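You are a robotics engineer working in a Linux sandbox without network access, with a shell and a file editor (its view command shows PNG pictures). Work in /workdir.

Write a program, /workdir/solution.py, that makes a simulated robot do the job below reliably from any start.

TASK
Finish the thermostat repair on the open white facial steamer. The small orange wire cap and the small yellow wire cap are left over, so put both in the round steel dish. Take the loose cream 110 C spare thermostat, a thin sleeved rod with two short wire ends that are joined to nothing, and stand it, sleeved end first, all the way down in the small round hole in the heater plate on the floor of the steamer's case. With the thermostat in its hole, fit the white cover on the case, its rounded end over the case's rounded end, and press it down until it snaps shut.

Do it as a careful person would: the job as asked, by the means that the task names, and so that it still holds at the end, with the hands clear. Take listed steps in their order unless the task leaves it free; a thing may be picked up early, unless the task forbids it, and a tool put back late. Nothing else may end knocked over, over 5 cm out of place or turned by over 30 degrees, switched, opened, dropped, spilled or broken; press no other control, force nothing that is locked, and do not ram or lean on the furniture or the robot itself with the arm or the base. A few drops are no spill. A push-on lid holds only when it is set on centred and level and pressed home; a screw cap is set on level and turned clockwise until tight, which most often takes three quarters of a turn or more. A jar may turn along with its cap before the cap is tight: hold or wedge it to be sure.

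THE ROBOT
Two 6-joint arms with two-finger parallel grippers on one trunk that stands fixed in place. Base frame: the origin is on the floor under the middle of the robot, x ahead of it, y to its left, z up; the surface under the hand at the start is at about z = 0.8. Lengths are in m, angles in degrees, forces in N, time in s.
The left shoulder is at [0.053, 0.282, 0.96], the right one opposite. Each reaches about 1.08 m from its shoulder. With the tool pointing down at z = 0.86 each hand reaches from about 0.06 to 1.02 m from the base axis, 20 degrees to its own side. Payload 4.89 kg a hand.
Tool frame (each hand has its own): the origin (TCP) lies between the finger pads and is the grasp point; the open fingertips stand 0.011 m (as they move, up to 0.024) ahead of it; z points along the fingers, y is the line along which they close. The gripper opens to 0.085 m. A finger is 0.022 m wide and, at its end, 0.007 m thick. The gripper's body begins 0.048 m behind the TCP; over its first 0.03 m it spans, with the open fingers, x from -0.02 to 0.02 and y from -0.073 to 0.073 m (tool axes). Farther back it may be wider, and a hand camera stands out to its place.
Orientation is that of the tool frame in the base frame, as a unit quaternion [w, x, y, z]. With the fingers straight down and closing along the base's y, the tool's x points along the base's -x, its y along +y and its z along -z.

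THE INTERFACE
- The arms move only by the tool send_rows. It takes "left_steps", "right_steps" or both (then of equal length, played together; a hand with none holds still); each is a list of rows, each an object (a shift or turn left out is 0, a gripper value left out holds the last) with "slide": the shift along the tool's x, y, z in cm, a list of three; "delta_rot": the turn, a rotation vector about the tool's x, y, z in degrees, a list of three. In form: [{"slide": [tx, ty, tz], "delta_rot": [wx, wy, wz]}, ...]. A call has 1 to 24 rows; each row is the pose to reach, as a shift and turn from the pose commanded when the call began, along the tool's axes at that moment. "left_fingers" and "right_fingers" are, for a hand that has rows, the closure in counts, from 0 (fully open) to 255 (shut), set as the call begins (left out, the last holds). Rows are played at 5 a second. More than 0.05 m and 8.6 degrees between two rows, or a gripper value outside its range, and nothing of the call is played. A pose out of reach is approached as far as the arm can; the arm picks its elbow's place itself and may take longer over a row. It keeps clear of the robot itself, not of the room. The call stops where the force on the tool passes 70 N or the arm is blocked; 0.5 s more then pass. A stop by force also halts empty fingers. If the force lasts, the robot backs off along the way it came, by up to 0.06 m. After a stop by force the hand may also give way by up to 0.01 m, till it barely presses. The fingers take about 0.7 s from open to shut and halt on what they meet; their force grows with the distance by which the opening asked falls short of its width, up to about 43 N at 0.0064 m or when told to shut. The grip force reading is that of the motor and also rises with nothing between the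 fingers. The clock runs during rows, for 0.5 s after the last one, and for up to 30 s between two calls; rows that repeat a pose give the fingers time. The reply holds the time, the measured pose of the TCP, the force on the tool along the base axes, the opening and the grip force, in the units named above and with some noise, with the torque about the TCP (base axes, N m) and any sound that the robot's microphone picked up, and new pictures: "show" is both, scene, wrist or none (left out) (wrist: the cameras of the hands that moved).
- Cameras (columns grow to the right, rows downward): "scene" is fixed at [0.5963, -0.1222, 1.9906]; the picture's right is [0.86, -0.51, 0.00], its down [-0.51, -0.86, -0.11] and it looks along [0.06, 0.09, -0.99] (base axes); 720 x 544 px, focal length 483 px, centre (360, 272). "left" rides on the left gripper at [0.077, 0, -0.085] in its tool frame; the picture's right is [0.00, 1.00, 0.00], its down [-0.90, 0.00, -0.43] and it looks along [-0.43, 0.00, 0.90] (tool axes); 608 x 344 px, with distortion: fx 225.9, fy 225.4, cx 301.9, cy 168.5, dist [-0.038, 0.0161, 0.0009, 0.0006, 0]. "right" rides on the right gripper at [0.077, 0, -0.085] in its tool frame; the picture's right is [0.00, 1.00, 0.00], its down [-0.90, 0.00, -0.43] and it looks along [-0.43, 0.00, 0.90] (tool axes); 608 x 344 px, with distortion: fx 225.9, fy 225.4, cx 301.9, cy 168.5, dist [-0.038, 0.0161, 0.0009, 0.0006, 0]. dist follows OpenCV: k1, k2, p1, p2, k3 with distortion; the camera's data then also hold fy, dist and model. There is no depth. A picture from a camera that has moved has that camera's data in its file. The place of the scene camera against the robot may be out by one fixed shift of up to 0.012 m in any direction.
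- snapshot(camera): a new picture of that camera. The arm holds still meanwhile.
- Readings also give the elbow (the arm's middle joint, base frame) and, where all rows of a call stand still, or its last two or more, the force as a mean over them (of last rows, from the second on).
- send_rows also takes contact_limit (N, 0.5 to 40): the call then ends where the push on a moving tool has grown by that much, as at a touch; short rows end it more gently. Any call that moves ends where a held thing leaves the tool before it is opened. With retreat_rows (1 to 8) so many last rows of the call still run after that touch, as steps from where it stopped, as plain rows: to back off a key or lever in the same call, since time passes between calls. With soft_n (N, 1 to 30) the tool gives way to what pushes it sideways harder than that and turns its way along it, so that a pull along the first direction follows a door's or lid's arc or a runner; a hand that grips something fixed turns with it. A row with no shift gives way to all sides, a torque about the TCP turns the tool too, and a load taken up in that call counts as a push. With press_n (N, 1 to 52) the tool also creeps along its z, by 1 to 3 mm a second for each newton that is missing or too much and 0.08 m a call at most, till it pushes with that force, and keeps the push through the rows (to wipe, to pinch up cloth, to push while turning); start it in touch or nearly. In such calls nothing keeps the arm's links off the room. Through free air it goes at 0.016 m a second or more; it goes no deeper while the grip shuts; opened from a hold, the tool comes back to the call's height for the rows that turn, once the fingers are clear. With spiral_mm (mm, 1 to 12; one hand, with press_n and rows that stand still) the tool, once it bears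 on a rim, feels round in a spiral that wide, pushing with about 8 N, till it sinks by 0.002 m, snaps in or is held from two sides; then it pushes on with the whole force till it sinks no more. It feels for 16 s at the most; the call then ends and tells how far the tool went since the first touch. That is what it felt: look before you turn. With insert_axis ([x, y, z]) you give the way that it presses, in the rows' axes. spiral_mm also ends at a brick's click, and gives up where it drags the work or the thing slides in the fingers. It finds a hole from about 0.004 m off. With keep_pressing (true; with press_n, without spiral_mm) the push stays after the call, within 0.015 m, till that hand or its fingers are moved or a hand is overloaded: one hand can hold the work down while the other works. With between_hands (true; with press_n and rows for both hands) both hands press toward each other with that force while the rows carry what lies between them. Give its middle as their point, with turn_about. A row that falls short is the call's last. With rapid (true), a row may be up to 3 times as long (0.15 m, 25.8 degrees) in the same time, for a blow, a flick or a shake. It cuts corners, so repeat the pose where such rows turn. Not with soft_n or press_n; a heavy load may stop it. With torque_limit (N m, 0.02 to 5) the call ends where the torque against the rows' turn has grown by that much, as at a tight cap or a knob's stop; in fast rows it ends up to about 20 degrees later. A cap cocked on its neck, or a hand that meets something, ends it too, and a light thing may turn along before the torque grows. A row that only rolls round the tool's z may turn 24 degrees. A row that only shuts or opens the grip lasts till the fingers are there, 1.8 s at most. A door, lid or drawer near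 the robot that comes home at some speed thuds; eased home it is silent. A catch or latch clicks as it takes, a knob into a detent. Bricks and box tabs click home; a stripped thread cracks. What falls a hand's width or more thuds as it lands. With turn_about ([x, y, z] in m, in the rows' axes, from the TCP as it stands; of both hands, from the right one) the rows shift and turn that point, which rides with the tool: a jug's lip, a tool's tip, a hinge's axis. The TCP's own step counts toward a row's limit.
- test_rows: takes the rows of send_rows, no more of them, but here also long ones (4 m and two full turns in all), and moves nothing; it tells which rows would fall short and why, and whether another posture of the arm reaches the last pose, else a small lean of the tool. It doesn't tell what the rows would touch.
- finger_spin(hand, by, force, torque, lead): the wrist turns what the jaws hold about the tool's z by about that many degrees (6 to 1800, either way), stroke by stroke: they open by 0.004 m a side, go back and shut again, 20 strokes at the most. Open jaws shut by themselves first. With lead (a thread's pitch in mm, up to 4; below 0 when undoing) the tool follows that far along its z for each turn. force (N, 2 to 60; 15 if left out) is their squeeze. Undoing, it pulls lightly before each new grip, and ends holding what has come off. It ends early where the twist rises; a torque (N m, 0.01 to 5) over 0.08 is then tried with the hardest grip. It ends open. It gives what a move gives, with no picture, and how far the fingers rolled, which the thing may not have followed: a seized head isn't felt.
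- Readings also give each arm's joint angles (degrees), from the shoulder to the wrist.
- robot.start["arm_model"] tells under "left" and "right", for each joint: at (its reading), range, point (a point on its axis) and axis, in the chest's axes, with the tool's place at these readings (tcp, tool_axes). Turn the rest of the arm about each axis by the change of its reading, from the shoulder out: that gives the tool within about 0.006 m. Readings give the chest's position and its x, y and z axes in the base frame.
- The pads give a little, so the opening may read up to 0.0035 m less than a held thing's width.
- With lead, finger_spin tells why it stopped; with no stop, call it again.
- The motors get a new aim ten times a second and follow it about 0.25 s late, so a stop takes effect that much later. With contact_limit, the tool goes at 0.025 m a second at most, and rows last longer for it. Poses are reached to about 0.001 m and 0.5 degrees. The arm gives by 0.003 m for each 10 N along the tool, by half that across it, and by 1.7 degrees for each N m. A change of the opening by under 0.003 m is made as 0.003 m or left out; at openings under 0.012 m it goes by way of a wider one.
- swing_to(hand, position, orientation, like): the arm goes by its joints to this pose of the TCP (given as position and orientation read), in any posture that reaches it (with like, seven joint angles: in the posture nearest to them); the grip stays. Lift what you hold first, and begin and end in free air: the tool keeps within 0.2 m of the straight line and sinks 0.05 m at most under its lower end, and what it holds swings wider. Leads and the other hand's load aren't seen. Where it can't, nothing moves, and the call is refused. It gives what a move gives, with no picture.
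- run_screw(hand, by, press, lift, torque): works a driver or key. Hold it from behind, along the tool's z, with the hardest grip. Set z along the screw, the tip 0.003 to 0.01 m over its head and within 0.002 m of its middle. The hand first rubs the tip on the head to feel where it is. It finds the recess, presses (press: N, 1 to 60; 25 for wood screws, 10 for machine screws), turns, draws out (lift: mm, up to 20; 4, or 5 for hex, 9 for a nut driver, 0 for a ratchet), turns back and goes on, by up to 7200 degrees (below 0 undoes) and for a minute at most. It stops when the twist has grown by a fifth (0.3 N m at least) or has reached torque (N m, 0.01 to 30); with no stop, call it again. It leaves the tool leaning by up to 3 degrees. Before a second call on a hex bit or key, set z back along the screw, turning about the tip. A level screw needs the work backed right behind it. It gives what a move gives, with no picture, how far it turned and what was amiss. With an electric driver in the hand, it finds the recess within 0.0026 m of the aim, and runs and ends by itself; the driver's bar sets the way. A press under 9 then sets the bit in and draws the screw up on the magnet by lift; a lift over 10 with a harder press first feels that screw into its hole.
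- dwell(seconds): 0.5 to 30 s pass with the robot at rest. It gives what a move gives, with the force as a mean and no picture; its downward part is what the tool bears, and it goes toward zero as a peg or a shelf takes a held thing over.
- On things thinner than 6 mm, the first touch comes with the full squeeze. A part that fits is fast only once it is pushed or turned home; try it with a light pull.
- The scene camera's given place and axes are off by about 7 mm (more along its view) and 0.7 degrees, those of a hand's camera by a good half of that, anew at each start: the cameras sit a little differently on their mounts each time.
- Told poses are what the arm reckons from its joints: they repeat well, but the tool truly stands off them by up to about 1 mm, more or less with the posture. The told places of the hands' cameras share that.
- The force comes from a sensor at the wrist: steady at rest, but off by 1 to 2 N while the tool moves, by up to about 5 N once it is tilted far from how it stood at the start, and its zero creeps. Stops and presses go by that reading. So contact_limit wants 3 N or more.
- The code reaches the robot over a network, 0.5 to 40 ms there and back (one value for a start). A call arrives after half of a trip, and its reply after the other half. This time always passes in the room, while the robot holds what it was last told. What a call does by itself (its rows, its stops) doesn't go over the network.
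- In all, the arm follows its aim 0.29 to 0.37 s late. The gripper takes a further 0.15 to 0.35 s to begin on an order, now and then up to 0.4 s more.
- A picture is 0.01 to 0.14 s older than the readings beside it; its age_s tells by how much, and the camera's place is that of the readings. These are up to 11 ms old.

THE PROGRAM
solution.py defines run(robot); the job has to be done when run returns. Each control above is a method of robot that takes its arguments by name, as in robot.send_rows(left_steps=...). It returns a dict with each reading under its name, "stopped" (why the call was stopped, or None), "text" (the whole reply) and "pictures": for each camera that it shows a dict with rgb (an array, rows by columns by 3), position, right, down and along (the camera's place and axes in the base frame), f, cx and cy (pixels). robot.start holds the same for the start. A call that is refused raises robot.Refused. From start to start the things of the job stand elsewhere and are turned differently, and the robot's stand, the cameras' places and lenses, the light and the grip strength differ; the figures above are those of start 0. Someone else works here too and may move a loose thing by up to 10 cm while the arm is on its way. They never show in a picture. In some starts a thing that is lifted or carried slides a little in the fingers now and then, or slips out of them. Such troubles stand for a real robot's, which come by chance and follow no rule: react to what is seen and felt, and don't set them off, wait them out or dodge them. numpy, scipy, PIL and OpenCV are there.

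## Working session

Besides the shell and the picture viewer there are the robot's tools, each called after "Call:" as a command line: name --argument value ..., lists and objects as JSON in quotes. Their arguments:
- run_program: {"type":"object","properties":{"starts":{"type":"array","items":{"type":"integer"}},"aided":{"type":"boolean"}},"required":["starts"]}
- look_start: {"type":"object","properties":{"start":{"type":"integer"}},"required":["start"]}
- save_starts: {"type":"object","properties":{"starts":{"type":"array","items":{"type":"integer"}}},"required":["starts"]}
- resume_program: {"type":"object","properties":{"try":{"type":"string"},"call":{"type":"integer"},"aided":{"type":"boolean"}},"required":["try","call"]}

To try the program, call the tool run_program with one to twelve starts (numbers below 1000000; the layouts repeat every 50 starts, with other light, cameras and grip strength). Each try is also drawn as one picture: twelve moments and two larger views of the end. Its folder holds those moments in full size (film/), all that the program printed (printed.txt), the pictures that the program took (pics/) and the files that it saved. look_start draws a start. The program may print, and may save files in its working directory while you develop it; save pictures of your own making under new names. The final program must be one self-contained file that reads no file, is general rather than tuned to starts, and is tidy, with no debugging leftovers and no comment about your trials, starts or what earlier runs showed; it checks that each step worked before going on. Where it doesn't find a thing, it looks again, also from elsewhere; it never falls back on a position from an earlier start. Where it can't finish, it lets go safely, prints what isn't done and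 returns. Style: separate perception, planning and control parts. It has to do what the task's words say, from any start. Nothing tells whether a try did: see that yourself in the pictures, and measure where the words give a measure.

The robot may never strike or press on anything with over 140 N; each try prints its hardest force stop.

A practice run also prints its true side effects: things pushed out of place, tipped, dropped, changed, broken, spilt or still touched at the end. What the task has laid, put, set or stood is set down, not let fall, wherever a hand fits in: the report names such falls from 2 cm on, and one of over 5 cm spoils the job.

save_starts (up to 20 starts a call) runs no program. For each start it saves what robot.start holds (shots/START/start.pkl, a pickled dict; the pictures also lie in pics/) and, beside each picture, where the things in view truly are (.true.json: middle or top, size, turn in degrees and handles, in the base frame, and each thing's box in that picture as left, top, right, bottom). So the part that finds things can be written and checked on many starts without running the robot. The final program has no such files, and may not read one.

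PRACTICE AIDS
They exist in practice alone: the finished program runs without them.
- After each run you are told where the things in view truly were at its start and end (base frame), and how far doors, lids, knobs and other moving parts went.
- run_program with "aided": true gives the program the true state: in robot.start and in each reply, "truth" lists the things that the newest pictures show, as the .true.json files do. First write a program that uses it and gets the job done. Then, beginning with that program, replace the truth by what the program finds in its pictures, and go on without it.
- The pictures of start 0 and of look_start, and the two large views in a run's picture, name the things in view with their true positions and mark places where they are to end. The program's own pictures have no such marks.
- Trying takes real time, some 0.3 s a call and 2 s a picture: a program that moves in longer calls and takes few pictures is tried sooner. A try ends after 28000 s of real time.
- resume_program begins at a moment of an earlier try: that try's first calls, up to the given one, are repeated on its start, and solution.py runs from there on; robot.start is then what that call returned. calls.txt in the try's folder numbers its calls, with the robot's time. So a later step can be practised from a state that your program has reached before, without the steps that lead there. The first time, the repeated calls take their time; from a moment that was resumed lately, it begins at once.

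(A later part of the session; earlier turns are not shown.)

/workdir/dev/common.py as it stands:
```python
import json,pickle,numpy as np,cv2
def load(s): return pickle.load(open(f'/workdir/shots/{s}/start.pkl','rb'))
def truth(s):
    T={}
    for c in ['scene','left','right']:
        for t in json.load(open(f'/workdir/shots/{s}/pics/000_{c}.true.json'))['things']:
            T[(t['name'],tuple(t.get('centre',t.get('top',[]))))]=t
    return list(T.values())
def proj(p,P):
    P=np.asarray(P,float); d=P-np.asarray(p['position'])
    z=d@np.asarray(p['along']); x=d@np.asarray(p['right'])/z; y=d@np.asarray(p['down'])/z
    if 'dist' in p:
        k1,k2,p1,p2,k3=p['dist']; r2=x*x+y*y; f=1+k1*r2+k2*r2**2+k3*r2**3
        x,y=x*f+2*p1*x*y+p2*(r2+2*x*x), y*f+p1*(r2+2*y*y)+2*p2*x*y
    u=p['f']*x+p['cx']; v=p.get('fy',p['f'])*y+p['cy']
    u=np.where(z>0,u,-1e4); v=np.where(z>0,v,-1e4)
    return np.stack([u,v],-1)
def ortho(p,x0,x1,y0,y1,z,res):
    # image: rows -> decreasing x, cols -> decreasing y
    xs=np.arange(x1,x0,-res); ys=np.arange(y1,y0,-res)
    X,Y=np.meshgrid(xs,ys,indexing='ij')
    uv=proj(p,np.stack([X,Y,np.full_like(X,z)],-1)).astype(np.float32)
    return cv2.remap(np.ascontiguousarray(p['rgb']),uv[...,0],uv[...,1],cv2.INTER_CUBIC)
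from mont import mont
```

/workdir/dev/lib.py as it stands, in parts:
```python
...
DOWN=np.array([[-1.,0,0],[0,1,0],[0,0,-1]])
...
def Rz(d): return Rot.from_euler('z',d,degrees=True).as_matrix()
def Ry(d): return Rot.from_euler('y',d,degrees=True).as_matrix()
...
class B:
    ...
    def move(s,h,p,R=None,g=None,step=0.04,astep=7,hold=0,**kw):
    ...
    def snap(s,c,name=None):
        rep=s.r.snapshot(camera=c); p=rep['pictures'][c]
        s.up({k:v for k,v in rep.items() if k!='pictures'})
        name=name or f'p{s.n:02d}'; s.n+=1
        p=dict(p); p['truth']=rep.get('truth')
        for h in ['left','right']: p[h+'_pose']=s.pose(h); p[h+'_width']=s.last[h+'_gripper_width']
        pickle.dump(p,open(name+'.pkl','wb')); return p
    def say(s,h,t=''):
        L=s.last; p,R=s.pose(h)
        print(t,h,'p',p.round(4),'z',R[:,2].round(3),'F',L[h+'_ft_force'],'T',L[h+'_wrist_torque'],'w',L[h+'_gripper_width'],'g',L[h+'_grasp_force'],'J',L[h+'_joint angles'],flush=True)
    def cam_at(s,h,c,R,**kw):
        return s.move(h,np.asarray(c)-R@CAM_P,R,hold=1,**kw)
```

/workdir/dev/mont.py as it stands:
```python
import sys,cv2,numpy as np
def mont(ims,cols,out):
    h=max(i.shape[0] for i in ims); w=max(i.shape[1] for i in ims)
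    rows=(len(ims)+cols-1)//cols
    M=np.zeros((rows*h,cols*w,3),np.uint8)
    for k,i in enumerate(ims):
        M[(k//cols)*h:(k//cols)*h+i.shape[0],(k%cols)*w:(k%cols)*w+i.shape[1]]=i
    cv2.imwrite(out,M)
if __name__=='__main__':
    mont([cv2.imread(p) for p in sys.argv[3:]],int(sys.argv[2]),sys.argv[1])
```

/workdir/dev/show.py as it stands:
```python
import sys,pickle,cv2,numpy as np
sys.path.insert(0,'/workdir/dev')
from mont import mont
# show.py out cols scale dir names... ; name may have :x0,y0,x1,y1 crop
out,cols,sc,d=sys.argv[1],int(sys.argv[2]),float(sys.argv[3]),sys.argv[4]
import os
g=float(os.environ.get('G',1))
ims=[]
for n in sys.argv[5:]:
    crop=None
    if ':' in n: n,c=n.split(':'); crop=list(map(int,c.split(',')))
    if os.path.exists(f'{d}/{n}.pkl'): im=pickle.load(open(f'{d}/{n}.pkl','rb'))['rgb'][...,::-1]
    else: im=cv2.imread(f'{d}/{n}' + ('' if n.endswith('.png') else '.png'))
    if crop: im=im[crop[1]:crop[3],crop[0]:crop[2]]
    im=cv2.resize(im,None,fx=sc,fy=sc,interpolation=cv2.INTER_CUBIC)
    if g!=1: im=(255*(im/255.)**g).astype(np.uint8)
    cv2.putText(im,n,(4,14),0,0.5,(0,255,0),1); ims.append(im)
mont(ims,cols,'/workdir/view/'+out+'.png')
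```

View /workdir/view/a.png

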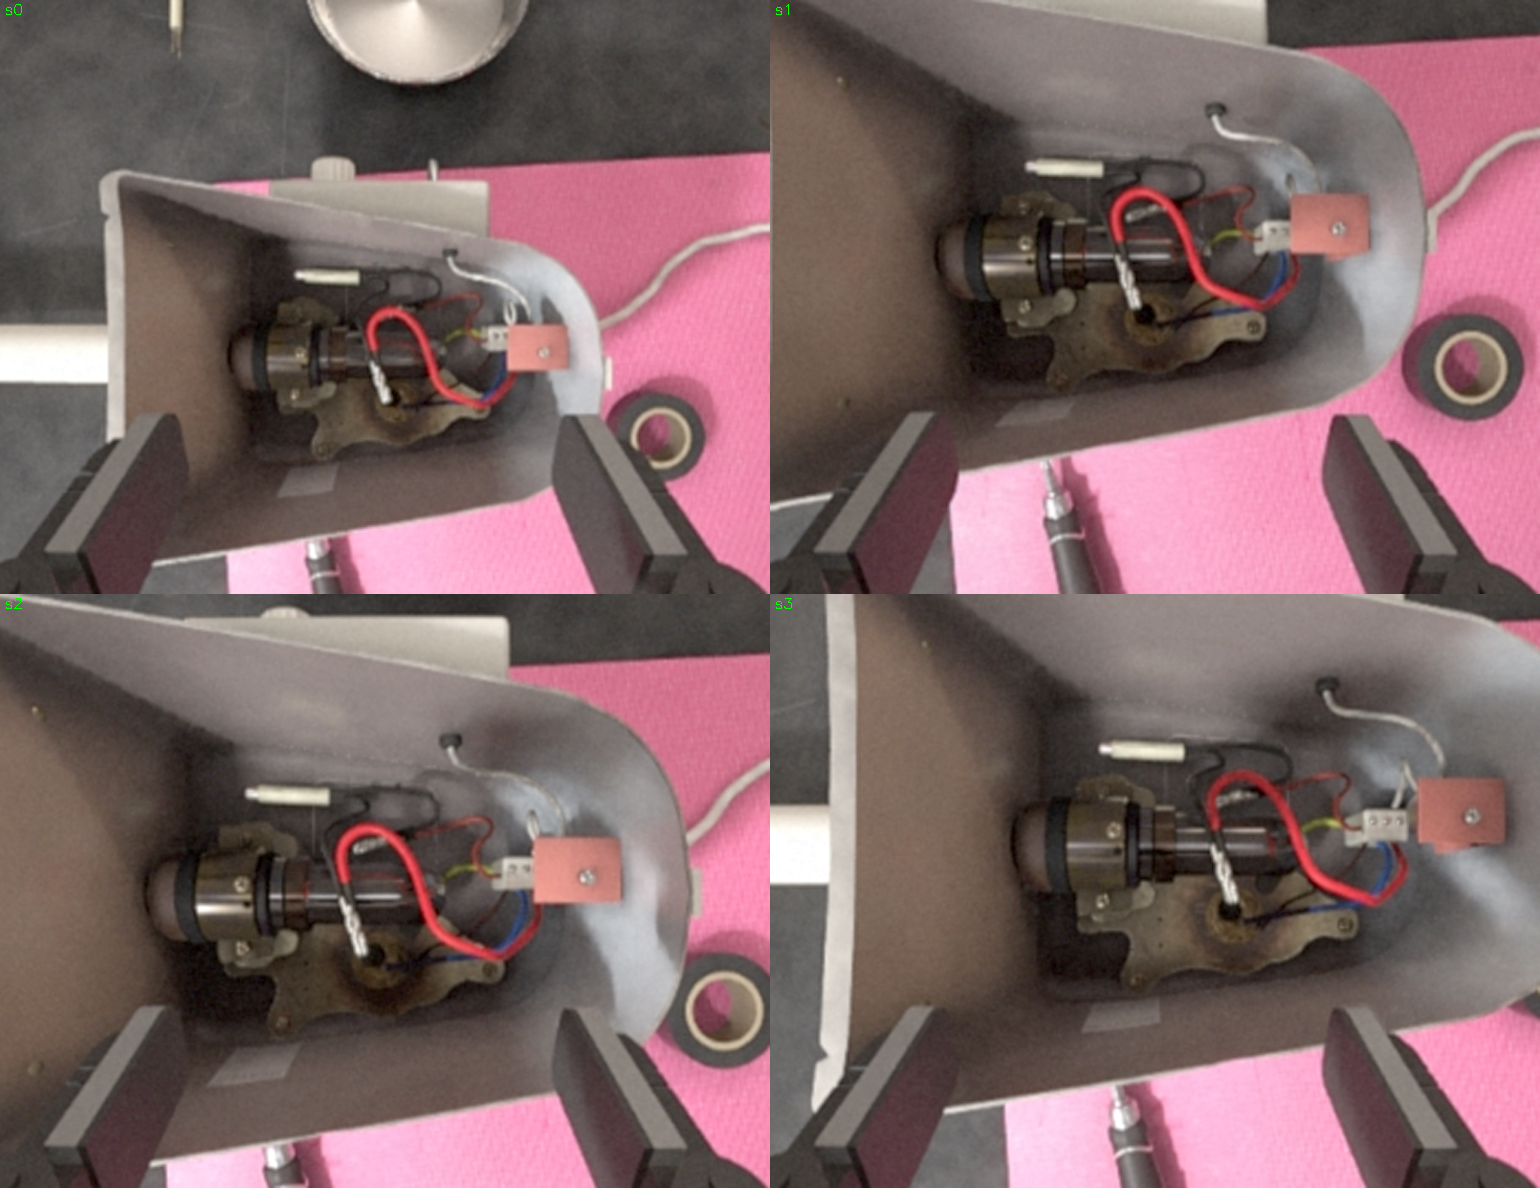

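View /workdir/view/b.png

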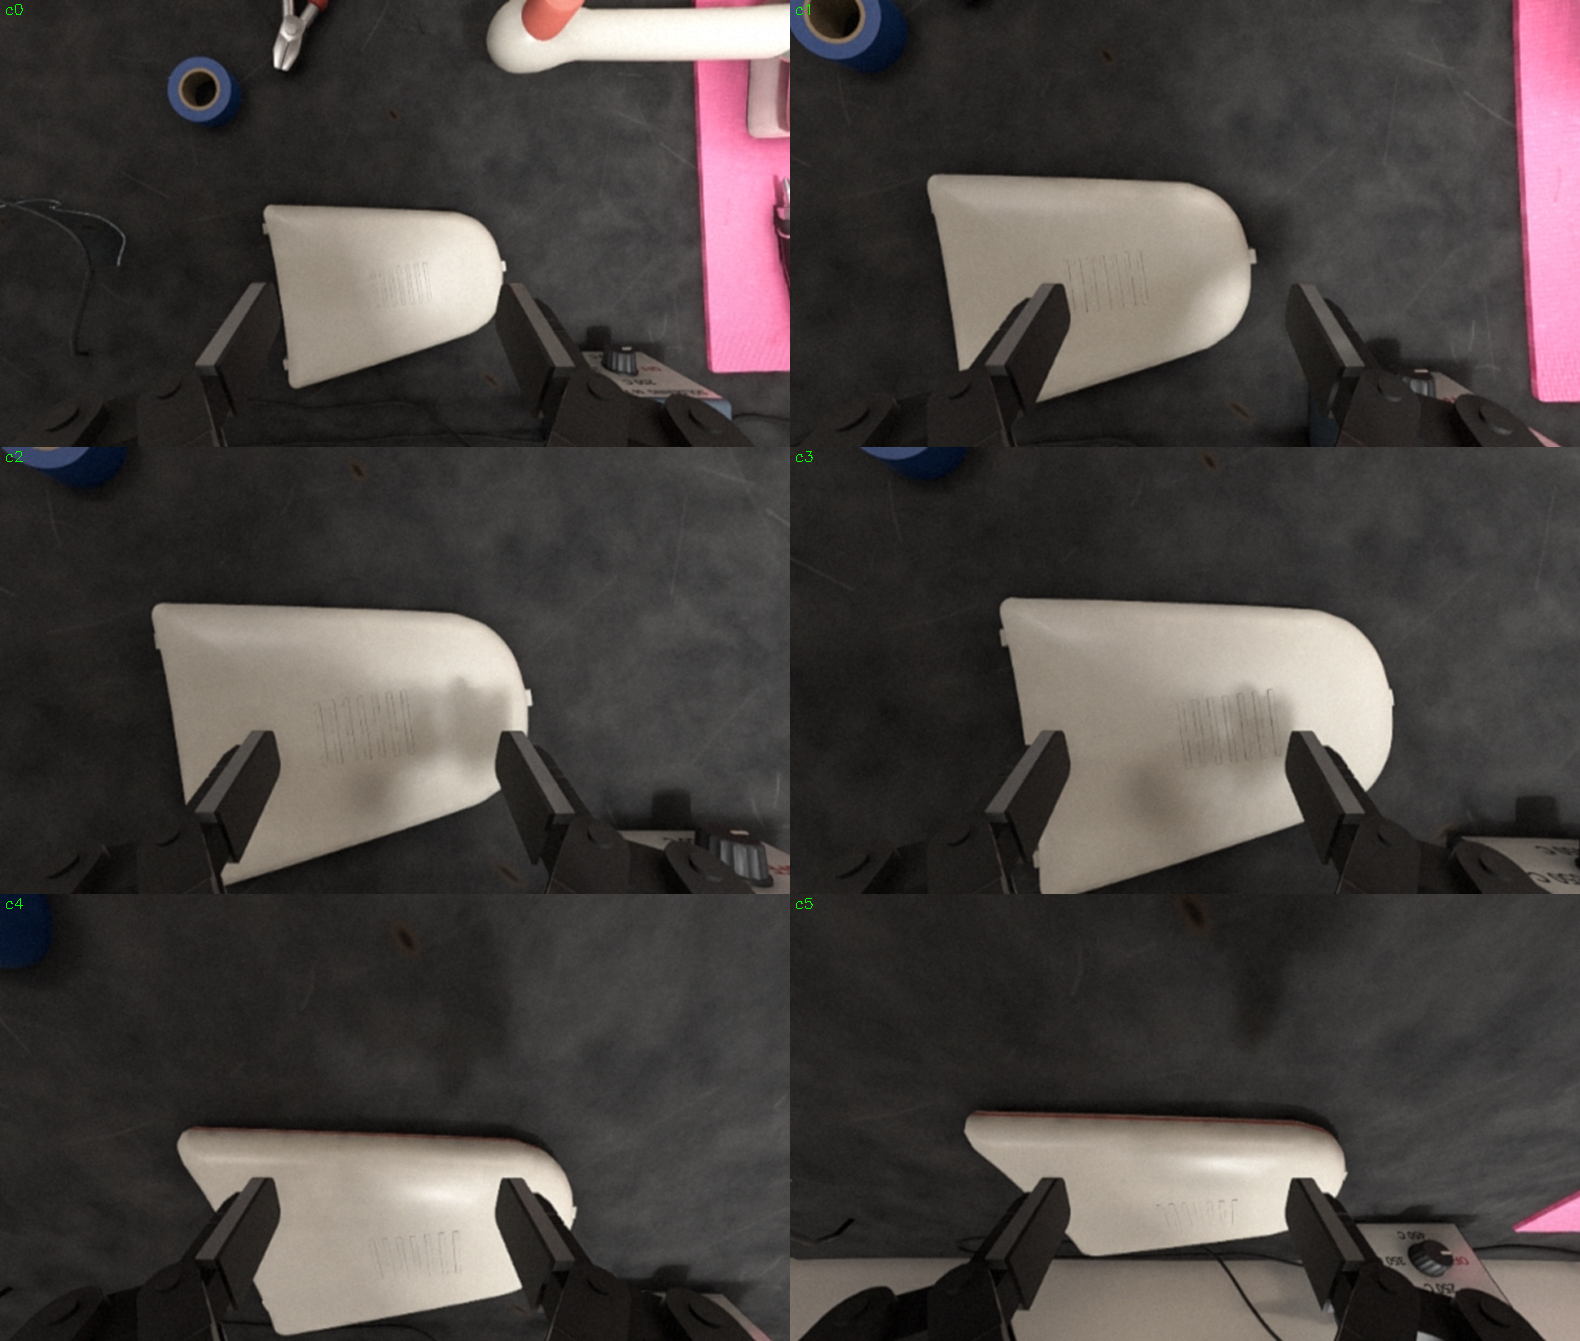

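```bash
cd /workdir; cat > dev/e2.py <<'E'
def T(yaw,tilt): return Rz(yaw)@Ry(-tilt)@DOWN
def run(robot):
    b=B(robot)
    h='right'
    b.move(h,[0.62,-0.48,1.05],T(0,0))
    b.move(h,[0.72,-0.45,0.95],T(0,45))
    b.cam_at(h,(0.69,-0.45,0.87),T(0,50)); b.say(h); b.snap(h,'c0')
    b.move(h,[0.72,-0.45,0.98],T(0,45))
    b.move(h,[0.78,-0.58,0.98],T(65,45))
    b.cam_at(h,(0.80,-0.66,0.88),T(65,45)); b.say(h); b.snap(h,'c1')
    b.cam_at(h,(0.82,-0.62,0.87),T(80,30)); b.say(h); b.snap(h,'c2')
    b.move(h,[0.75,-0.55,1.0],T(65,30))
    b.move(h,[0.7,-0.4,1.02],T(0,10))
    b.move(h,[0.76,-0.30,1.02],T(-60,25))
    b.cam_at(h,(0.80,-0.23,0.90),T(-60,25)); b.say(h); b.snap(h,'c3')
    b.cam_at(h,(0.825,-0.24,0.885),T(-70,25)); b.say(h); b.snap(h,'c4')
    b.move(h,[0.76,-0.30,1.05],T(-60,25))
    b.move(h,[0.62,-0.25,1.05],T(0,10))
    b.cam_at(h,(0.62,-0.24,1.02),T(80,30)); b.say(h); b.snap(h,'w0')
    b.cam_at(h,(0.645,-0.17,1.06),T(90,0)); b.say(h); b.snap(h,'w1')
    b.move(h,[0.5,-0.25,1.1],T(0,0))
    b.cam_at(h,(0.42,-0.05,0.97),T(0,40)); b.say(h); b.snap(h,'w2')
    b.move(h,[0.5,-0.35,1.1],T(0,0))
    h='left'
    b.move(h,[0.62,0.25,1.05],T(-80,30))
    b.cam_at(h,(0.63,0.23,0.97),T(-80,40)); b.say(h); b.snap(h,'w3')
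    b.move(h,[0.62,0.22,1.08],T(-80,30))
    b.cam_at(h,(0.645,0.10,1.06),T(-90,10)); b.say(h); b.snap(h,'w4')
    b.cam_at(h,(0.645,0.04,1.06),T(-90,0)); b.say(h); b.snap(h,'w5')
    b.move(h,[0.62,0.22,1.08],T(-80,30))
E
cat dev/lib.py dev/e2.py > solution.py; python3 dev/show.py a 2 3 runs/004_start0 t0:200,60,400,260 t1:200,60,400,260 k0:200,60,400,260 k1:200,60,400,260
```

```text
(no output)
```

Call:
run_program --starts '[0]' --aided true

```text
start 0: the program ran to its end; ended at 53 s after 36 calls; force stops 0; side effects: none; picture: runs/005_start0/film.png
truly, at the start (base frame, m): wire cap middle [0.894, 0.316, 0.81], turned 96.0 degrees; steel parts dish middle [0.394, 0.026, 0.821], turned -82.0 degrees; wire cap middle [0.902, 0.277, 0.81], turned 79.0 degrees; spare thermostat middle [0.401, -0.15, 0.804], turned 90.0 degrees; heater hole top [0.673, 0.01, 0.819], turned -90.0 degrees; facial steamer middle [0.645, -0.008, 0.875], turned -90.0 degrees; steam nozzle middle [0.645, -0.25, 0.87], turned to 0.0 degrees (shut 0.0, open 90.0); heat knob middle [0.545, -0.024, 0.889], turned to 35.0 degrees (shut -35.0, open 35.0); white lamp lead middle [0.619, 0.076, 0.881]; steamer power switch middle [0.542, 0.031, 0.884], turned to -25.0 degrees (shut -25.0, open 25.0); insulating tape middle [0.65, 0.335, 0.814], turned 50.0 degrees; wired thermostat middle [0.596, -0.032, 0.844], turned 177.0 degrees; blue wire middle [0.661, 0.064, 0.871]; brown wire middle [0.619, 0.055, 0.851]; red wire middle [0.646, 0.04, 0.884]; thermostat lead middle [0.614, -0.004, 0.861]
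truly, at the end (base frame, m): wire cap middle [0.894, 0.316, 0.81], turned 96.0 degrees; steel parts dish middle [0.394, 0.026, 0.821], turned -82.0 degrees; wire cap middle [0.902, 0.277, 0.81], turned 79.0 degrees; spare thermostat middle [0.401, -0.15, 0.804], turned 90.0 degrees; heater hole top [0.673, 0.01, 0.819], turned -90.0 degrees; facial steamer middle [0.645, -0.008, 0.875], turned -90.0 degrees; white switch lead middle [0.605, 0.063, 0.9]; white lamp lead middle [0.619, 0.076, 0.881]; blue wire middle [0.661, 0.064, 0.871]; red wire middle [0.646, 0.04, 0.884]; insulating tape middle [0.705, 0.195, 0.814], turned -70.0 degrees; brown wire middle [0.619, 0.055, 0.851]; steamer power switch middle [0.542, 0.031, 0.884], turned to -25.0 degrees (shut -25.0, open 25.0); heater wire middle [0.662, 0.048, 0.857]; earth wire middle [0.633, 0.054, 0.846]; nose plate screw middle [0.68, 0.066, 0.844], turned to 0.0 degrees (shut 0.0, open 540.0)
truly, parts that move: steam nozzle turns from 0 (shut) to 90 (open) degrees: 0 at the start, 0 to 0 on the way, 0 at the end; heat knob turns from -35 (shut) to 35 (open) degrees: 35 at the start, 35 to 35 on the way, 35 at the end; steamer power switch turns from -25 (shut) to 25 (open) degrees: -25 at the start, -25 to -25 on the way, -25 at the end; work lamp switch turns from -25 (shut) to 25 (open) degrees: 25 at the start, 25 to 25 on the way, 25 at the end; soldering station dial turns from 0 (shut) to 270 (open) degrees: 0 at the start, 0 to 0 on the way, 0 at the end; arm set screw turns from 0 (shut) to 540 (open) degrees: 0 at the start, 0 to 0 on the way, 0 at the end; front strap screw turns from 0 (shut) to 540 (open) degrees: 0 at the start, 0 to 0 on the way, 0 at the end; rear strap screw turns from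 0 (shut) to 540 (open) degrees: 0 at the start, 0 to 0 on the way, 0 at the end
 right p [ 0.8049 -0.4493  0.8742] z [ 0.768  0.003 -0.641] F [1.1, 0.4, 1.9] T [-0.04, 0.28, -0.1] w 0.0853 g 0.1 J [-16.9, 39.7, 0.0, 108.6, 197.2, 76.9, -10.9]
 right p [ 0.8485 -0.5561  0.8733] z [ 0.295  0.644 -0.706] F [0.7, -0.4, 2.8] T [-0.27, 0.16, 0.03] w 0.0853 g 0.0 J [-32.1, 48.3, 0.0, 69.9, 111.0, 45.4, -100.0]
 right p [ 0.8391 -0.5132  0.8415] z [ 0.081  0.491 -0.867] F [1.6, 0.0, 13.2] T [-0.08, 0.56, 0.05] w 0.0859 g 1.0 J [-25.4, 49.8, 0.0, 65.6, 106.3, 61.5, -107.5]
 right p [ 0.8545 -0.321   0.8548] z [ 0.211 -0.362 -0.908] F [-0.2, -0.3, -0.6] T [0.04, -0.05, 0.0] w 0.0853 g 0.1 J [4.0, 47.7, 0.0, 71.5, 130.7, 112.1, 61.6]
 right p [ 0.8609 -0.3397  0.8426] z [ 0.145 -0.398 -0.906] F [-0.3, 1.0, 3.2] T [0.01, 0.15, -0.08] w 0.0853 g 0.7 J [3.1, 50.5, 0.0, 67.1, 125.4, 113.9, 71.6]
 right p [ 0.6382 -0.1327  0.9851] z [ 0.081  0.492 -0.867] F [0.4, -0.3, 1.6] T [-0.14, 0.04, 0.01] w 0.0853 g 0.0 J [3.5, 16.8, 0.0, 101.4, 125.4, 60.8, -74.8]
 right p [ 0.645  -0.0931  0.9746] z [ 0.001 -0.004 -1.   ] F [0.1, -0.8, -0.3] T [0.12, 0.0, 0.01] w 0.0853 g 0.1 J [17.7, 25.8, 0.0, 82.9, 108.8, 90.2, -72.4]
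 right p [ 0.5336 -0.0504  0.9535] z [ 0.641 -0.004 -0.767] F [1.2, 0.1, 1.4] T [-0.03, 0.24, -0.06] w 0.0853 g 0.0 J [33.5, 16.3, 0.0, 120.4, 171.5, 111.0, 27.0]
 left p [0.6482 0.1178 0.9547] z [ 0.111 -0.633 -0.766] F [-2.2, 1.8, 0.2] T [-0.2, -0.25, 0.19] w 0.0853 g 0.0 J [1.5, 20.9, 0.0, 105.7, 136.1, 50.9, -75.1]
 left p [0.645  0.0095 0.9896] z [-0.001 -0.179 -0.984] F [-0.3, 0.7, -0.3] T [-0.1, -0.02, 0.01] w 0.0853 g 0.1 J [20.9, 28.4, 0.0, 78.2, 110.3, 80.4, -68.5]
 left p [ 0.6449 -0.0369  0.9753] z [ 0.003 -0.    -1.   ] F [0.2, 0.0, 0.4] T [-0.02, 0.04, -0.01] w 0.0853 g 0.0 J [27.6, 35.6, 0.0, 67.4, 103.1, 90.1, -62.6]
```

View /workdir/view/a.png

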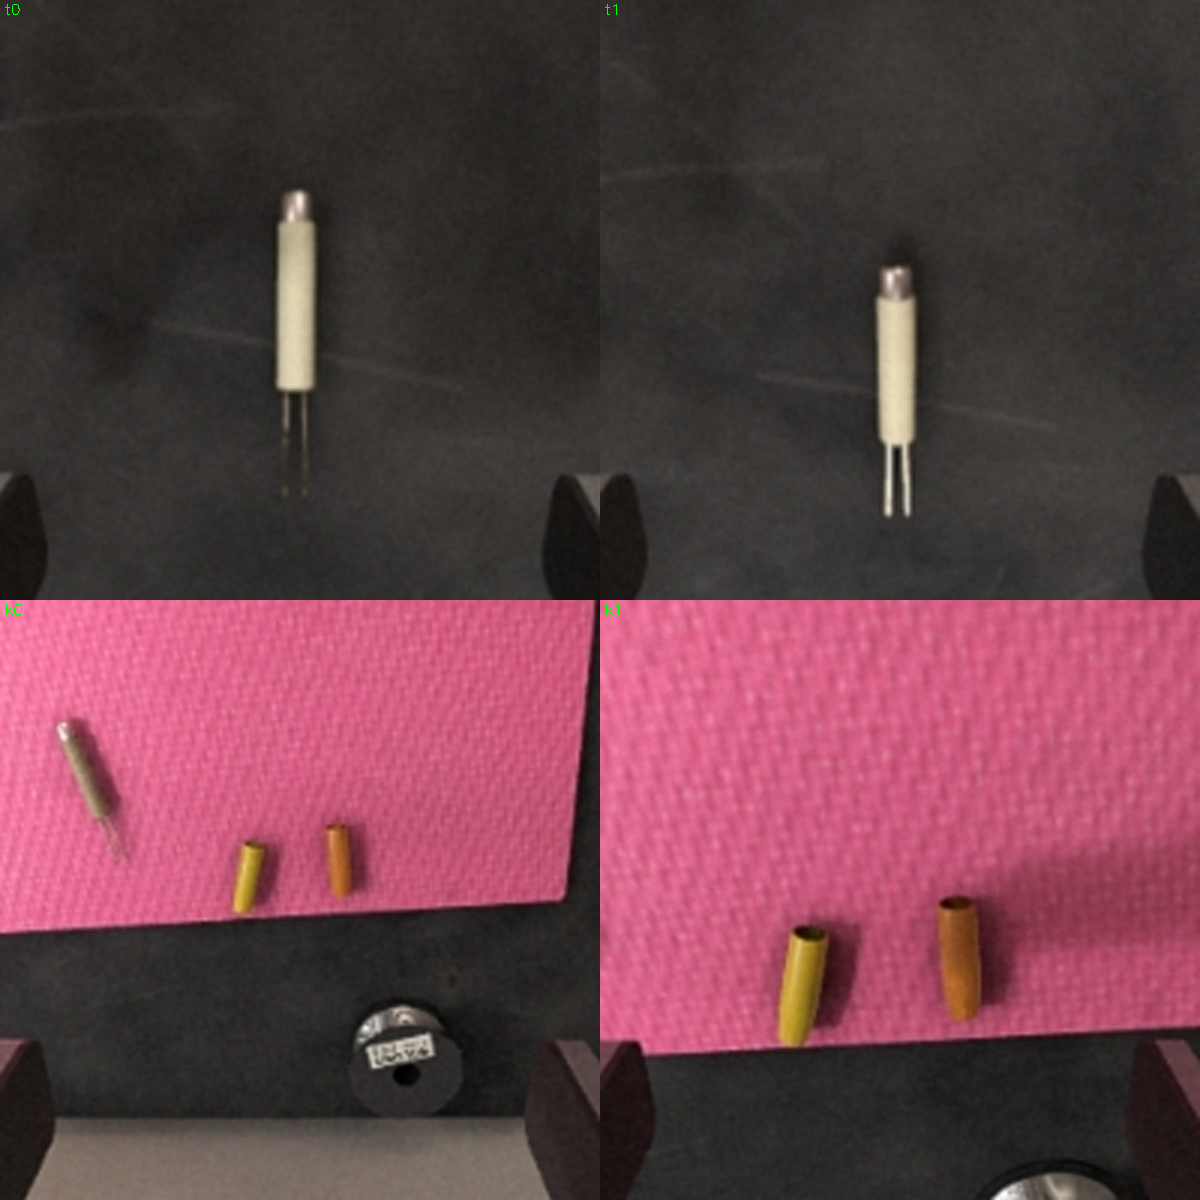

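```bash
cd /workdir; G=0.8 python3 dev/show.py a 2 1.3 runs/005_start0 c0 c1 c2 c3 c4 w0; G=0.8 python3 dev/show.py b 2 1.3 runs/005_start0 w1 w2 w3 w4 w5
```

```text
(no output)
```

View /workdir/view/a.png

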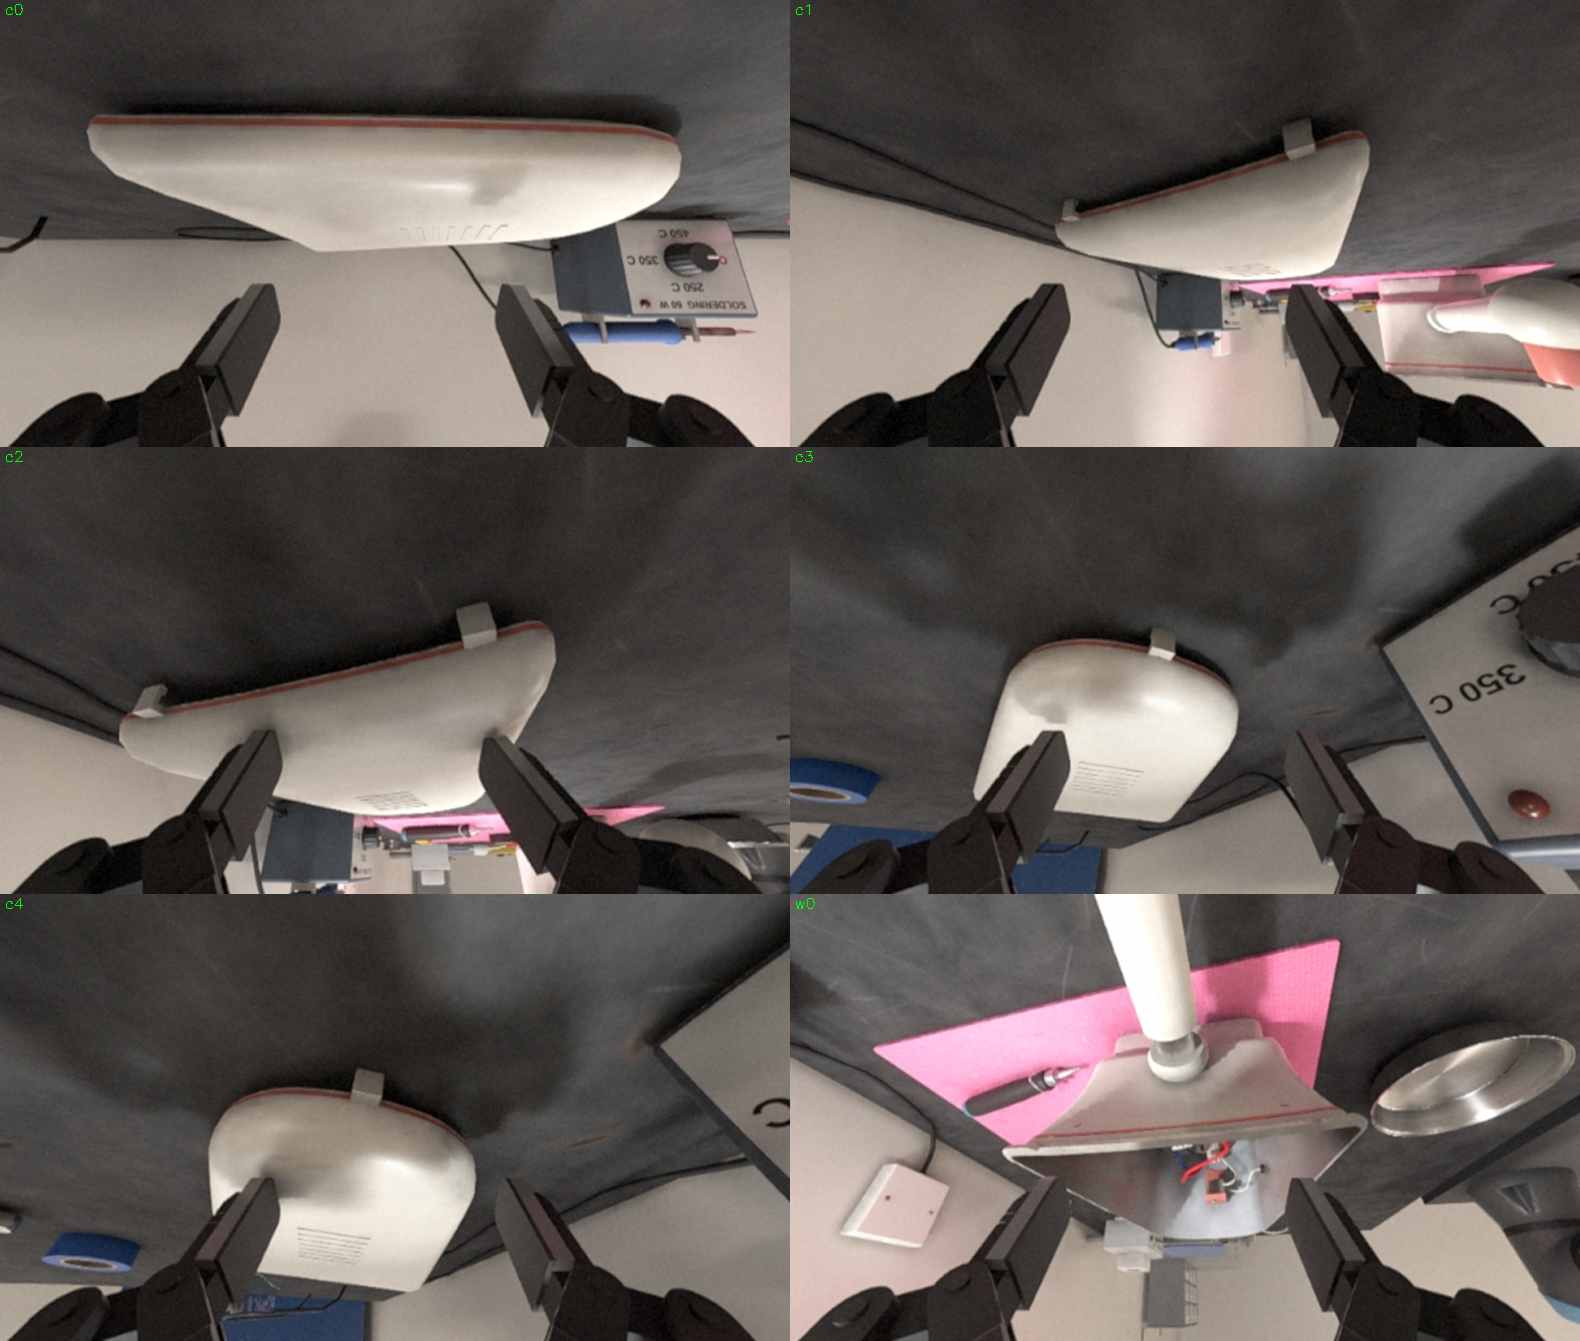

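View /workdir/view/b.png

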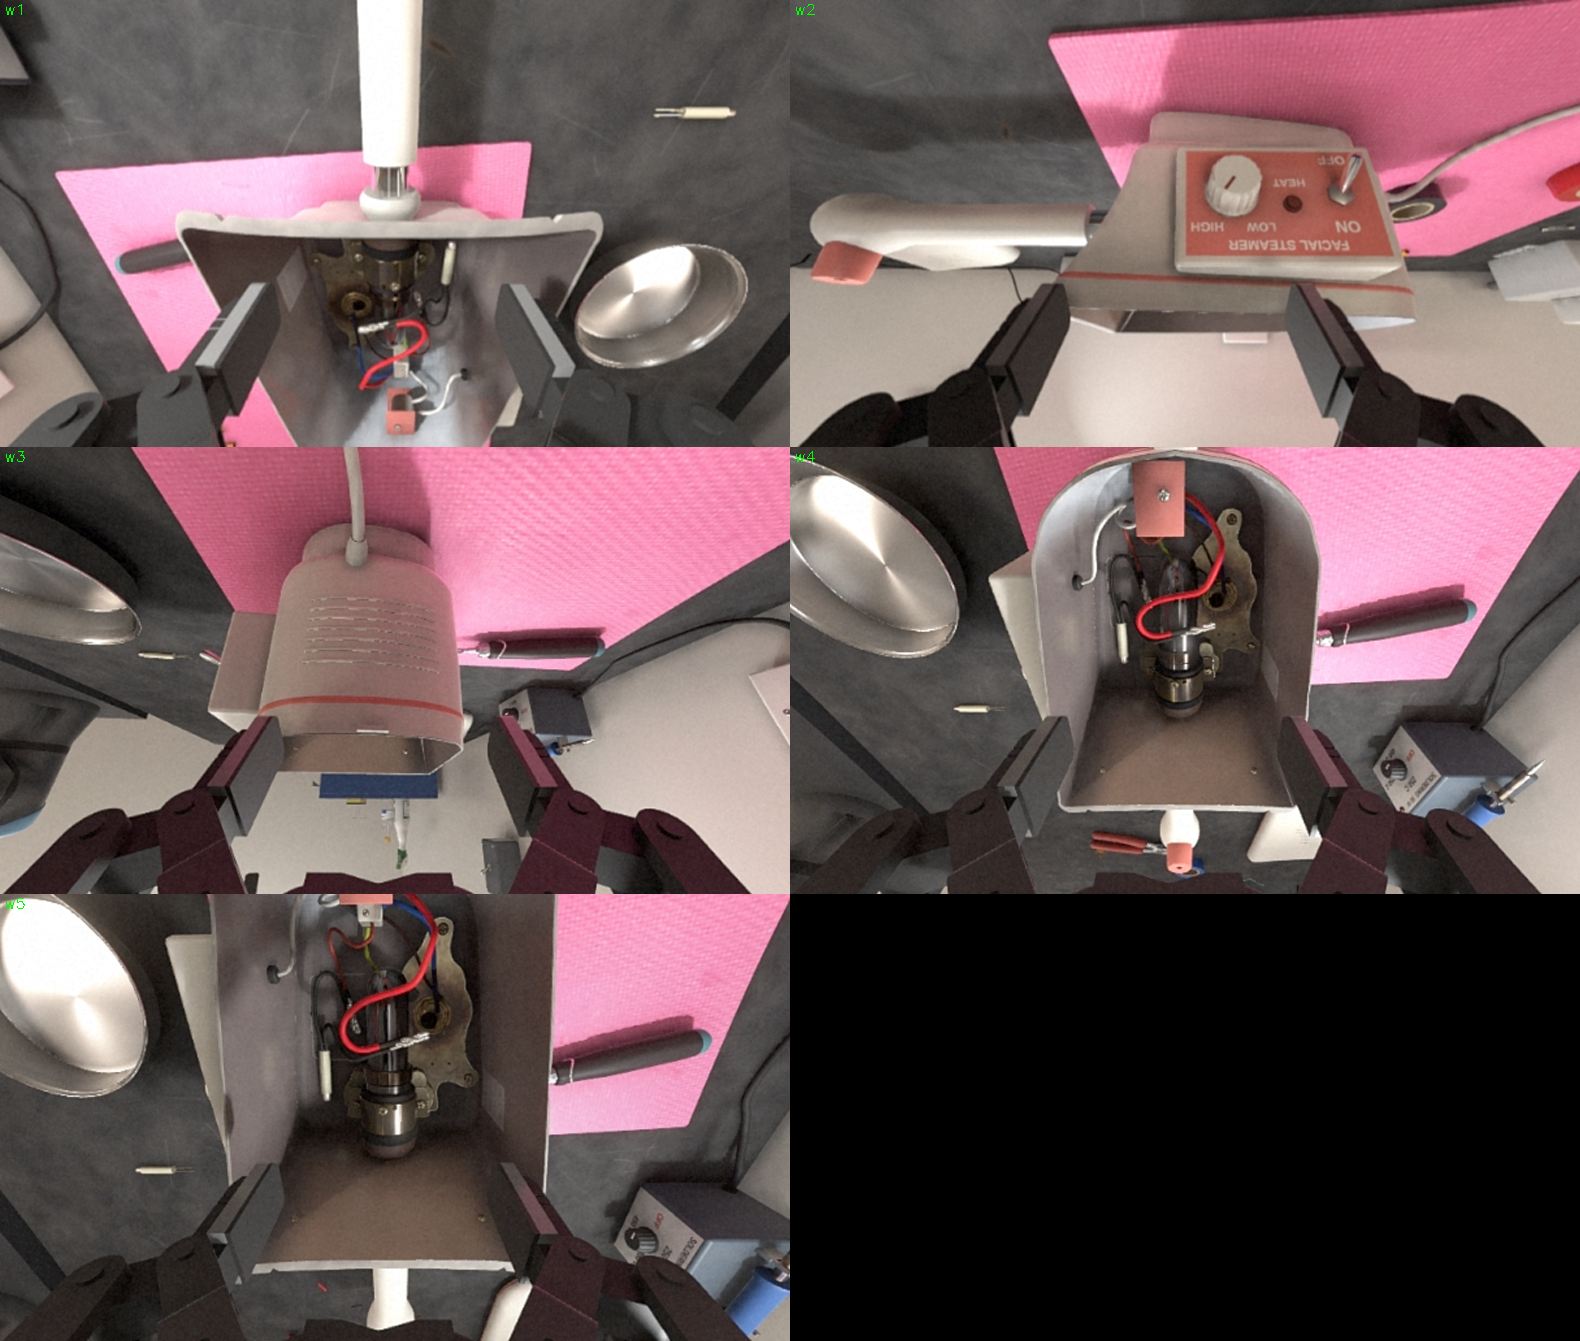

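```bash
cd /workdir; cat > dev/geo.py <<'E'
import pickle,numpy as np,cv2,glob,itertools
from scipy.optimize import least_squares
from scipy.spatial.transform import Rotation as Rot
from common import proj,mont,ortho
def L(run,n): return pickle.load(open(glob.glob(f'/workdir/runs/{run}*/{n}.pkl')[0],'rb'))
def axes(p):
    A=np.stack([p['right'],p['down'],p['along']],1); u,_,v=np.linalg.svd(A); return u@v
def camrays(p,uv):
    uv=np.asarray(uv,float).reshape(-1,1,2)
    K=np.array([[p['f'],0,p['cx']],[0,p.get('fy',p['f']),p['cy']],[0,0,1]])
    xy=cv2.undistortPointsIter(uv,K,np.asarray(p.get('dist',np.zeros(5)),float),None,None,(3,30,1e-9)).reshape(-1,2)
    d=np.c_[xy,np.ones(len(xy))]; return d/np.linalg.norm(d,axis=1,keepdims=True)
def fix(p,x):
    q=dict(p); A=axes(p); q['position']=p['position']+A@x[:3]; A=A@Rot.from_rotvec(x[3:6]).as_matrix()
    q['right'],q['down'],q['along']=A.T; return q
def rays(p,uv): return camrays(p,uv)@axes(p).T
def tri(obs):
    M=np.zeros((3,3)); b=np.zeros(3)
    for p,uv in obs:
        d=rays(p,uv)[0]; P=np.eye(3)-np.outer(d,d); M+=P; b+=P@p['position']
    X=np.linalg.solve(M,b); return X,[np.round(proj(p,X)-uv,1).tolist() for p,uv in obs]
def onz(p,uv,z):
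    d=rays(p,uv); return p['position']+d*((z-p['position'][2])/d[:,2:3])
def calib(P,verbose=True):
    sift=cv2.SIFT_create(contrastThreshold=0.01); F=[]
    for p in P:
        g=cv2.cvtColor(p['rgb'],cv2.COLOR_RGB2GRAY); g=(255*(g/255.)**0.6).astype(np.uint8)
        m=np.full(g.shape,255,np.uint8); m[210:,:225]=0; m[210:,372:]=0; m[320:]=0
        k,d=sift.detectAndCompute(g,m); F.append((camrays(p,[a.pt for a in k])if len(k) else None,d))
    O=[]
    for i,j in itertools.combinations(range(len(P)),2):
        if F[i][1] is None or F[j][1] is None: continue
        ms=[a for a,b in cv2.BFMatcher().knnMatch(F[i][1],F[j][1],k=2) if a.distance<0.75*b.distance]
        for m in ms: O.append((i,j,*F[i][0][m.queryIdx],*F[j][0][m.trainIdx]))
    O=np.array(O); I=O[:,0].astype(int); J=O[:,1].astype(int)
    A=np.array([axes(p) for p in P]); C=np.array([p['position'] for p in P])
    def res(x,k):
        AA=A@Rot.from_rotvec(x[3:]).as_matrix(); CC=C+A@x[:3]
        a=np.einsum('nij,nj->ni',AA[I[k]],O[k,2:5]); b=np.einsum('nij,nj->ni',AA[J[k]],O[k,5:8]); t=CC[J[k]]-CC[I[k]]
        e=np.einsum('ni,ni->n',np.cross(a,b),t)
        return 226*e/np.sqrt((np.cross(t,a)**2).sum(1)+(np.cross(t,b)**2).sum(1))
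    x=np.zeros(6); al=np.arange(len(O))
    for th in [8,3,1.5,1]:
        k=al[np.abs(res(x,al))<th]
        r=least_squares(lambda x:np.r_[res(x,k),x[:3]/0.004*0.3,x[3:]/0.007*0.3],x,loss='soft_l1',f_scale=0.4); x=r.x
    sd=np.sqrt(np.diag(np.linalg.inv(r.jac.T@r.jac)))*0.3
    if verbose: print(len(O),len(k),'rms',res(x,k).std().round(2),'mm',(x[:3]*1e3).round(2),'deg',np.degrees(x[3:]).round(2),'sd',(sd[:3]*1e3).round(2),np.degrees(sd[3:]).round(2))
    return x
E
cd dev; python3 - <<'E'
from geo import *
R=[L('004',n) for n in 's0 s1 s2 s3 s4 s5 c0 c1 c2 c3 c4 c5 t0 t1'.split()]+[L('005',n) for n in 'c0 c1 c2 c3 c4 w0 w1 w2'.split()]
xr=calib(R)
Lf=[L('004',n) for n in 'k0 k1'.split()]+[L('005',n) for n in 'w3 w4 w5'.split()]+[pickle.load(open('../shots/0/start.pkl','rb'))['pictures']['left']]
xl=calib(Lf)
pickle.dump((xl,xr),open('cal0.pkl','wb'))
for p in R[:3]+R[-3:]:
    t,Rt=p['right_pose']; print((Rt.T@(p['position']-t)).round(4),(Rt.T@axes(p)).round(3).tolist())
print([t for t in L('005','w5')['truth']][:20])
E
```

```text
5481 1433 rms 0.38 mm [ 2.25 -2.45  5.23] deg [ 0.18 -0.14 -0.14] sd [0.17 0.18 0.31] [0.03 0.03 0.02]
468 91 rms 0.38 mm [-1.35 -1.44  3.04] deg [0.14 0.14 0.08] sd [0.8  1.3  1.24] [0.06 0.06 0.07]
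[ 0.0772  0.     -0.0844] [[0.001, -0.902, -0.432], [1.0, 0.001, 0.001], [-0.0, -0.432, 0.902]]
[ 0.0771  0.0004 -0.0842] [[0.0, -0.902, -0.431], [1.0, 0.0, 0.0], [-0.0, -0.431, 0.902]]
[ 0.0769  0.0001 -0.084 ] [[0.001, -0.902, -0.432], [1.0, 0.001, 0.001], [-0.0, -0.432, 0.902]]
[ 0.0769  0.0004 -0.0844] [[-0.0, -0.902, -0.431], [1.0, 0.0, -0.001], [0.001, -0.431, 0.902]]
[ 0.0768  0.0003 -0.0844] [[0.0, -0.902, -0.432], [1.0, 0.001, -0.001], [0.001, -0.432, 0.902]]
[ 0.0772  0.0001 -0.0845] [[0.001, -0.903, -0.43], [1.0, 0.001, -0.001], [0.001, -0.43, 0.903]]
[{'name': 'wire cap', 'centre': [0.894, 0.316, 0.81], 'size': [0.01, 0.01, 0.032], 'yaw': 96.0, 'tilt': 90, 'foot_top_z': [0.805, 0.815]}, {'name': 'steel parts dish', 'centre': [0.394, 0.026, 0.821], 'size': [0.15, 0.146, 0.042], 'yaw': -82.0, 'tilt': 0, 'foot_top_z': [0.8, 0.842]}, {'name': 'wire cap', 'centre': [0.902, 0.277, 0.81], 'size': [0.01, 0.01, 0.032], 'yaw': 79.0, 'tilt': 90, 'foot_top_z': [0.805, 0.815]}, {'name': 'spare thermostat', 'centre': [0.401, -0.15, 0.804], 'size': [0.007, 0.007, 0.062], 'yaw': 90.0, 'tilt': 90, 'foot_top_z': [0.8, 0.807]}, {'name': 'heater hole', 'top': [0.673, 0.01, 0.819], 'size': [0.01, 0.01], 'yaw': -90.0}, {'name': 'facial steamer', 'centre': [0.645, -0.008, 0.875], 'size': [0.224, 0.181, 0.14], 'yaw': -90.0, 'tilt': 0, 'foot_top_z': [0.805, 0.945]}, {'name': 'arm set screw', 'centre': [0.641, -0.042, 0.886], 'moves': 'turns', 'axis': [0.0, 0.0, 1.0], 'pivot': [0.641, -0.042, 0.887], 'now': 0.0, 'shut_open': [0.0, 540.0]}, {'name': 'red wire splice', 'centre': [0.655, 0.002, 0.882], 'size': [0.007, 0.004, 0.03], 'yaw': 106.0, 'tilt': 90, 'foot_top_z': [0.88, 0.884]}, {'name': 'front strap screw', 'centre': [0.621, -0.048, 0.86], 'moves': 'turns', 'axis': [0.0, 0.0, 1.0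], 'pivot': [0.621, -0.048, 0.861], 'now': 0.0, 'shut_open': [0.0, 540.0]}, {'name': 'rear strap screw', 'centre': [0.669, -0.048, 0.86], 'moves': 'turns', 'axis': [0.0, 0.0, 1.0], 'pivot': [0.669, -0.048, 0.861], 'now': 0.0, 'shut_open': [0.0, 540.0]}, {'name': 'red wire', 'centre': [0.646, 0.04, 0.884], 'corners': [[0.668, 0.064, 0.887], [0.642, 0.083, 0.859], [0.619, 0.004, 0.883], [0.64, -0.001, 0.882]], 'top_z': 0.896}, {'name': 'thermostat lead', 'centre': [0.614, -0.004, 0.861], 'corners': [[0.641, -0.004, 0.882], [0.641, -0.004, 0.882], [0.601, 0.007, 0.845], [0.599, -0.012, 0.844]], 'top_z': 0.883}, {'name': 'white switch lead', 'centre': [0.605, 0.063, 0.9], 'corners': [[0.624, 0.083, 0.897], [0.624, 0.083, 0.897], [0.589, 0.04, 0.895], [0.589, 0.04, 0.895]], 'top_z': 0.904}, {'name': 'heat knob', 'centre': [0.545, -0.024, 0.889], 'moves': 'turns', 'axis': [1.0, 0.0, 0.0], 'pivot': [0.554, -0.024, 0.889], 'now': 35.0, 'shut_open': [-35.0, 35.0]}, {'name': 'wired thermostat', 'centre': [0.596, -0.032, 0.844], 'size': [0.007, 0.007, 0.04], 'yaw': 177.0, 'tilt': 90, 'foot_top_z': [0.84, 0.847]}, {'name': 'corner plate screw', 'centre': [0.707, -0.034, 0.844], 'moves': 'turns', 'axis': [0.0, 0.0, 1.0], 'pivot': [0.707, -0.034, 0.845], 'now': 0.0, 'shut_open': [0.0, 540.0]}]
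```

```bash
cd /workdir/dev; cat >> geo.py <<'E'
def zoom(p,cx,cy,hw,hh,sc,g=0.7,name='',pts=None,tick=10):
    im=np.pad(p['rgb'][...,::-1],((200,200),(200,200),(0,0)))
    x0,y0=int(cx-hw),int(cy-hh); im=im[y0+200:y0+200+2*hh,x0+200:x0+200+2*hw]
    im=cv2.resize(im,None,fx=sc,fy=sc,interpolation=cv2.INTER_CUBIC); im=(255*(im/255.)**g).astype(np.uint8)
    for x in range((x0//tick+1)*tick,x0+2*hw,tick):
        X=int((x-x0+0.5)*sc); cv2.line(im,(X,0),(X,6),(0,255,255)); 
        if x%(2*tick)==0: cv2.putText(im,str(x),(X-12,18),0,0.35,(0,255,255))
    for y in range((y0//tick+1)*tick,y0+2*hh,tick):
        Y=int((y-y0+0.5)*sc); cv2.line(im,(0,Y),(6,Y),(0,255,255))
        if y%(2*tick)==0: cv2.putText(im,str(y),(8,Y+4),0,0.35,(0,255,255))
    if pts is not None:
        for u,v in proj(p,np.asarray(pts,float).reshape(-1,3)):
            cv2.circle(im,(int((u-x0+0.5)*sc),int((v-y0+0.5)*sc)),1,(0,255,0),-1)
    cv2.putText(im,name,(30,im.shape[0]-6),0,0.5,(0,255,0)); return im
E
python3 - <<'E'
from geo import *
xl,xr=pickle.load(open('cal0.pkl','rb'))
V=[(n,fix(L('004',n),xr)) for n in 's1 s2 s3 s4'.split()]+[('w1',fix(L('005','w1'),xr))]+[(n,fix(L('005',n),xl)) for n in 'w4 w5'.split()]
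ims=[]
pts=[[0.673,0.01,z] for z in (0.819,0.83,0.84,0.85,0.86)]
for n,p in V:
    u,v=proj(p,[0.673,0.01,0.845]); ims.append(zoom(p,u,v,30,30,6,0.55,n,pts,5))
mont(ims,4,'../view/a.png')
E
```

```text
(no output)
```

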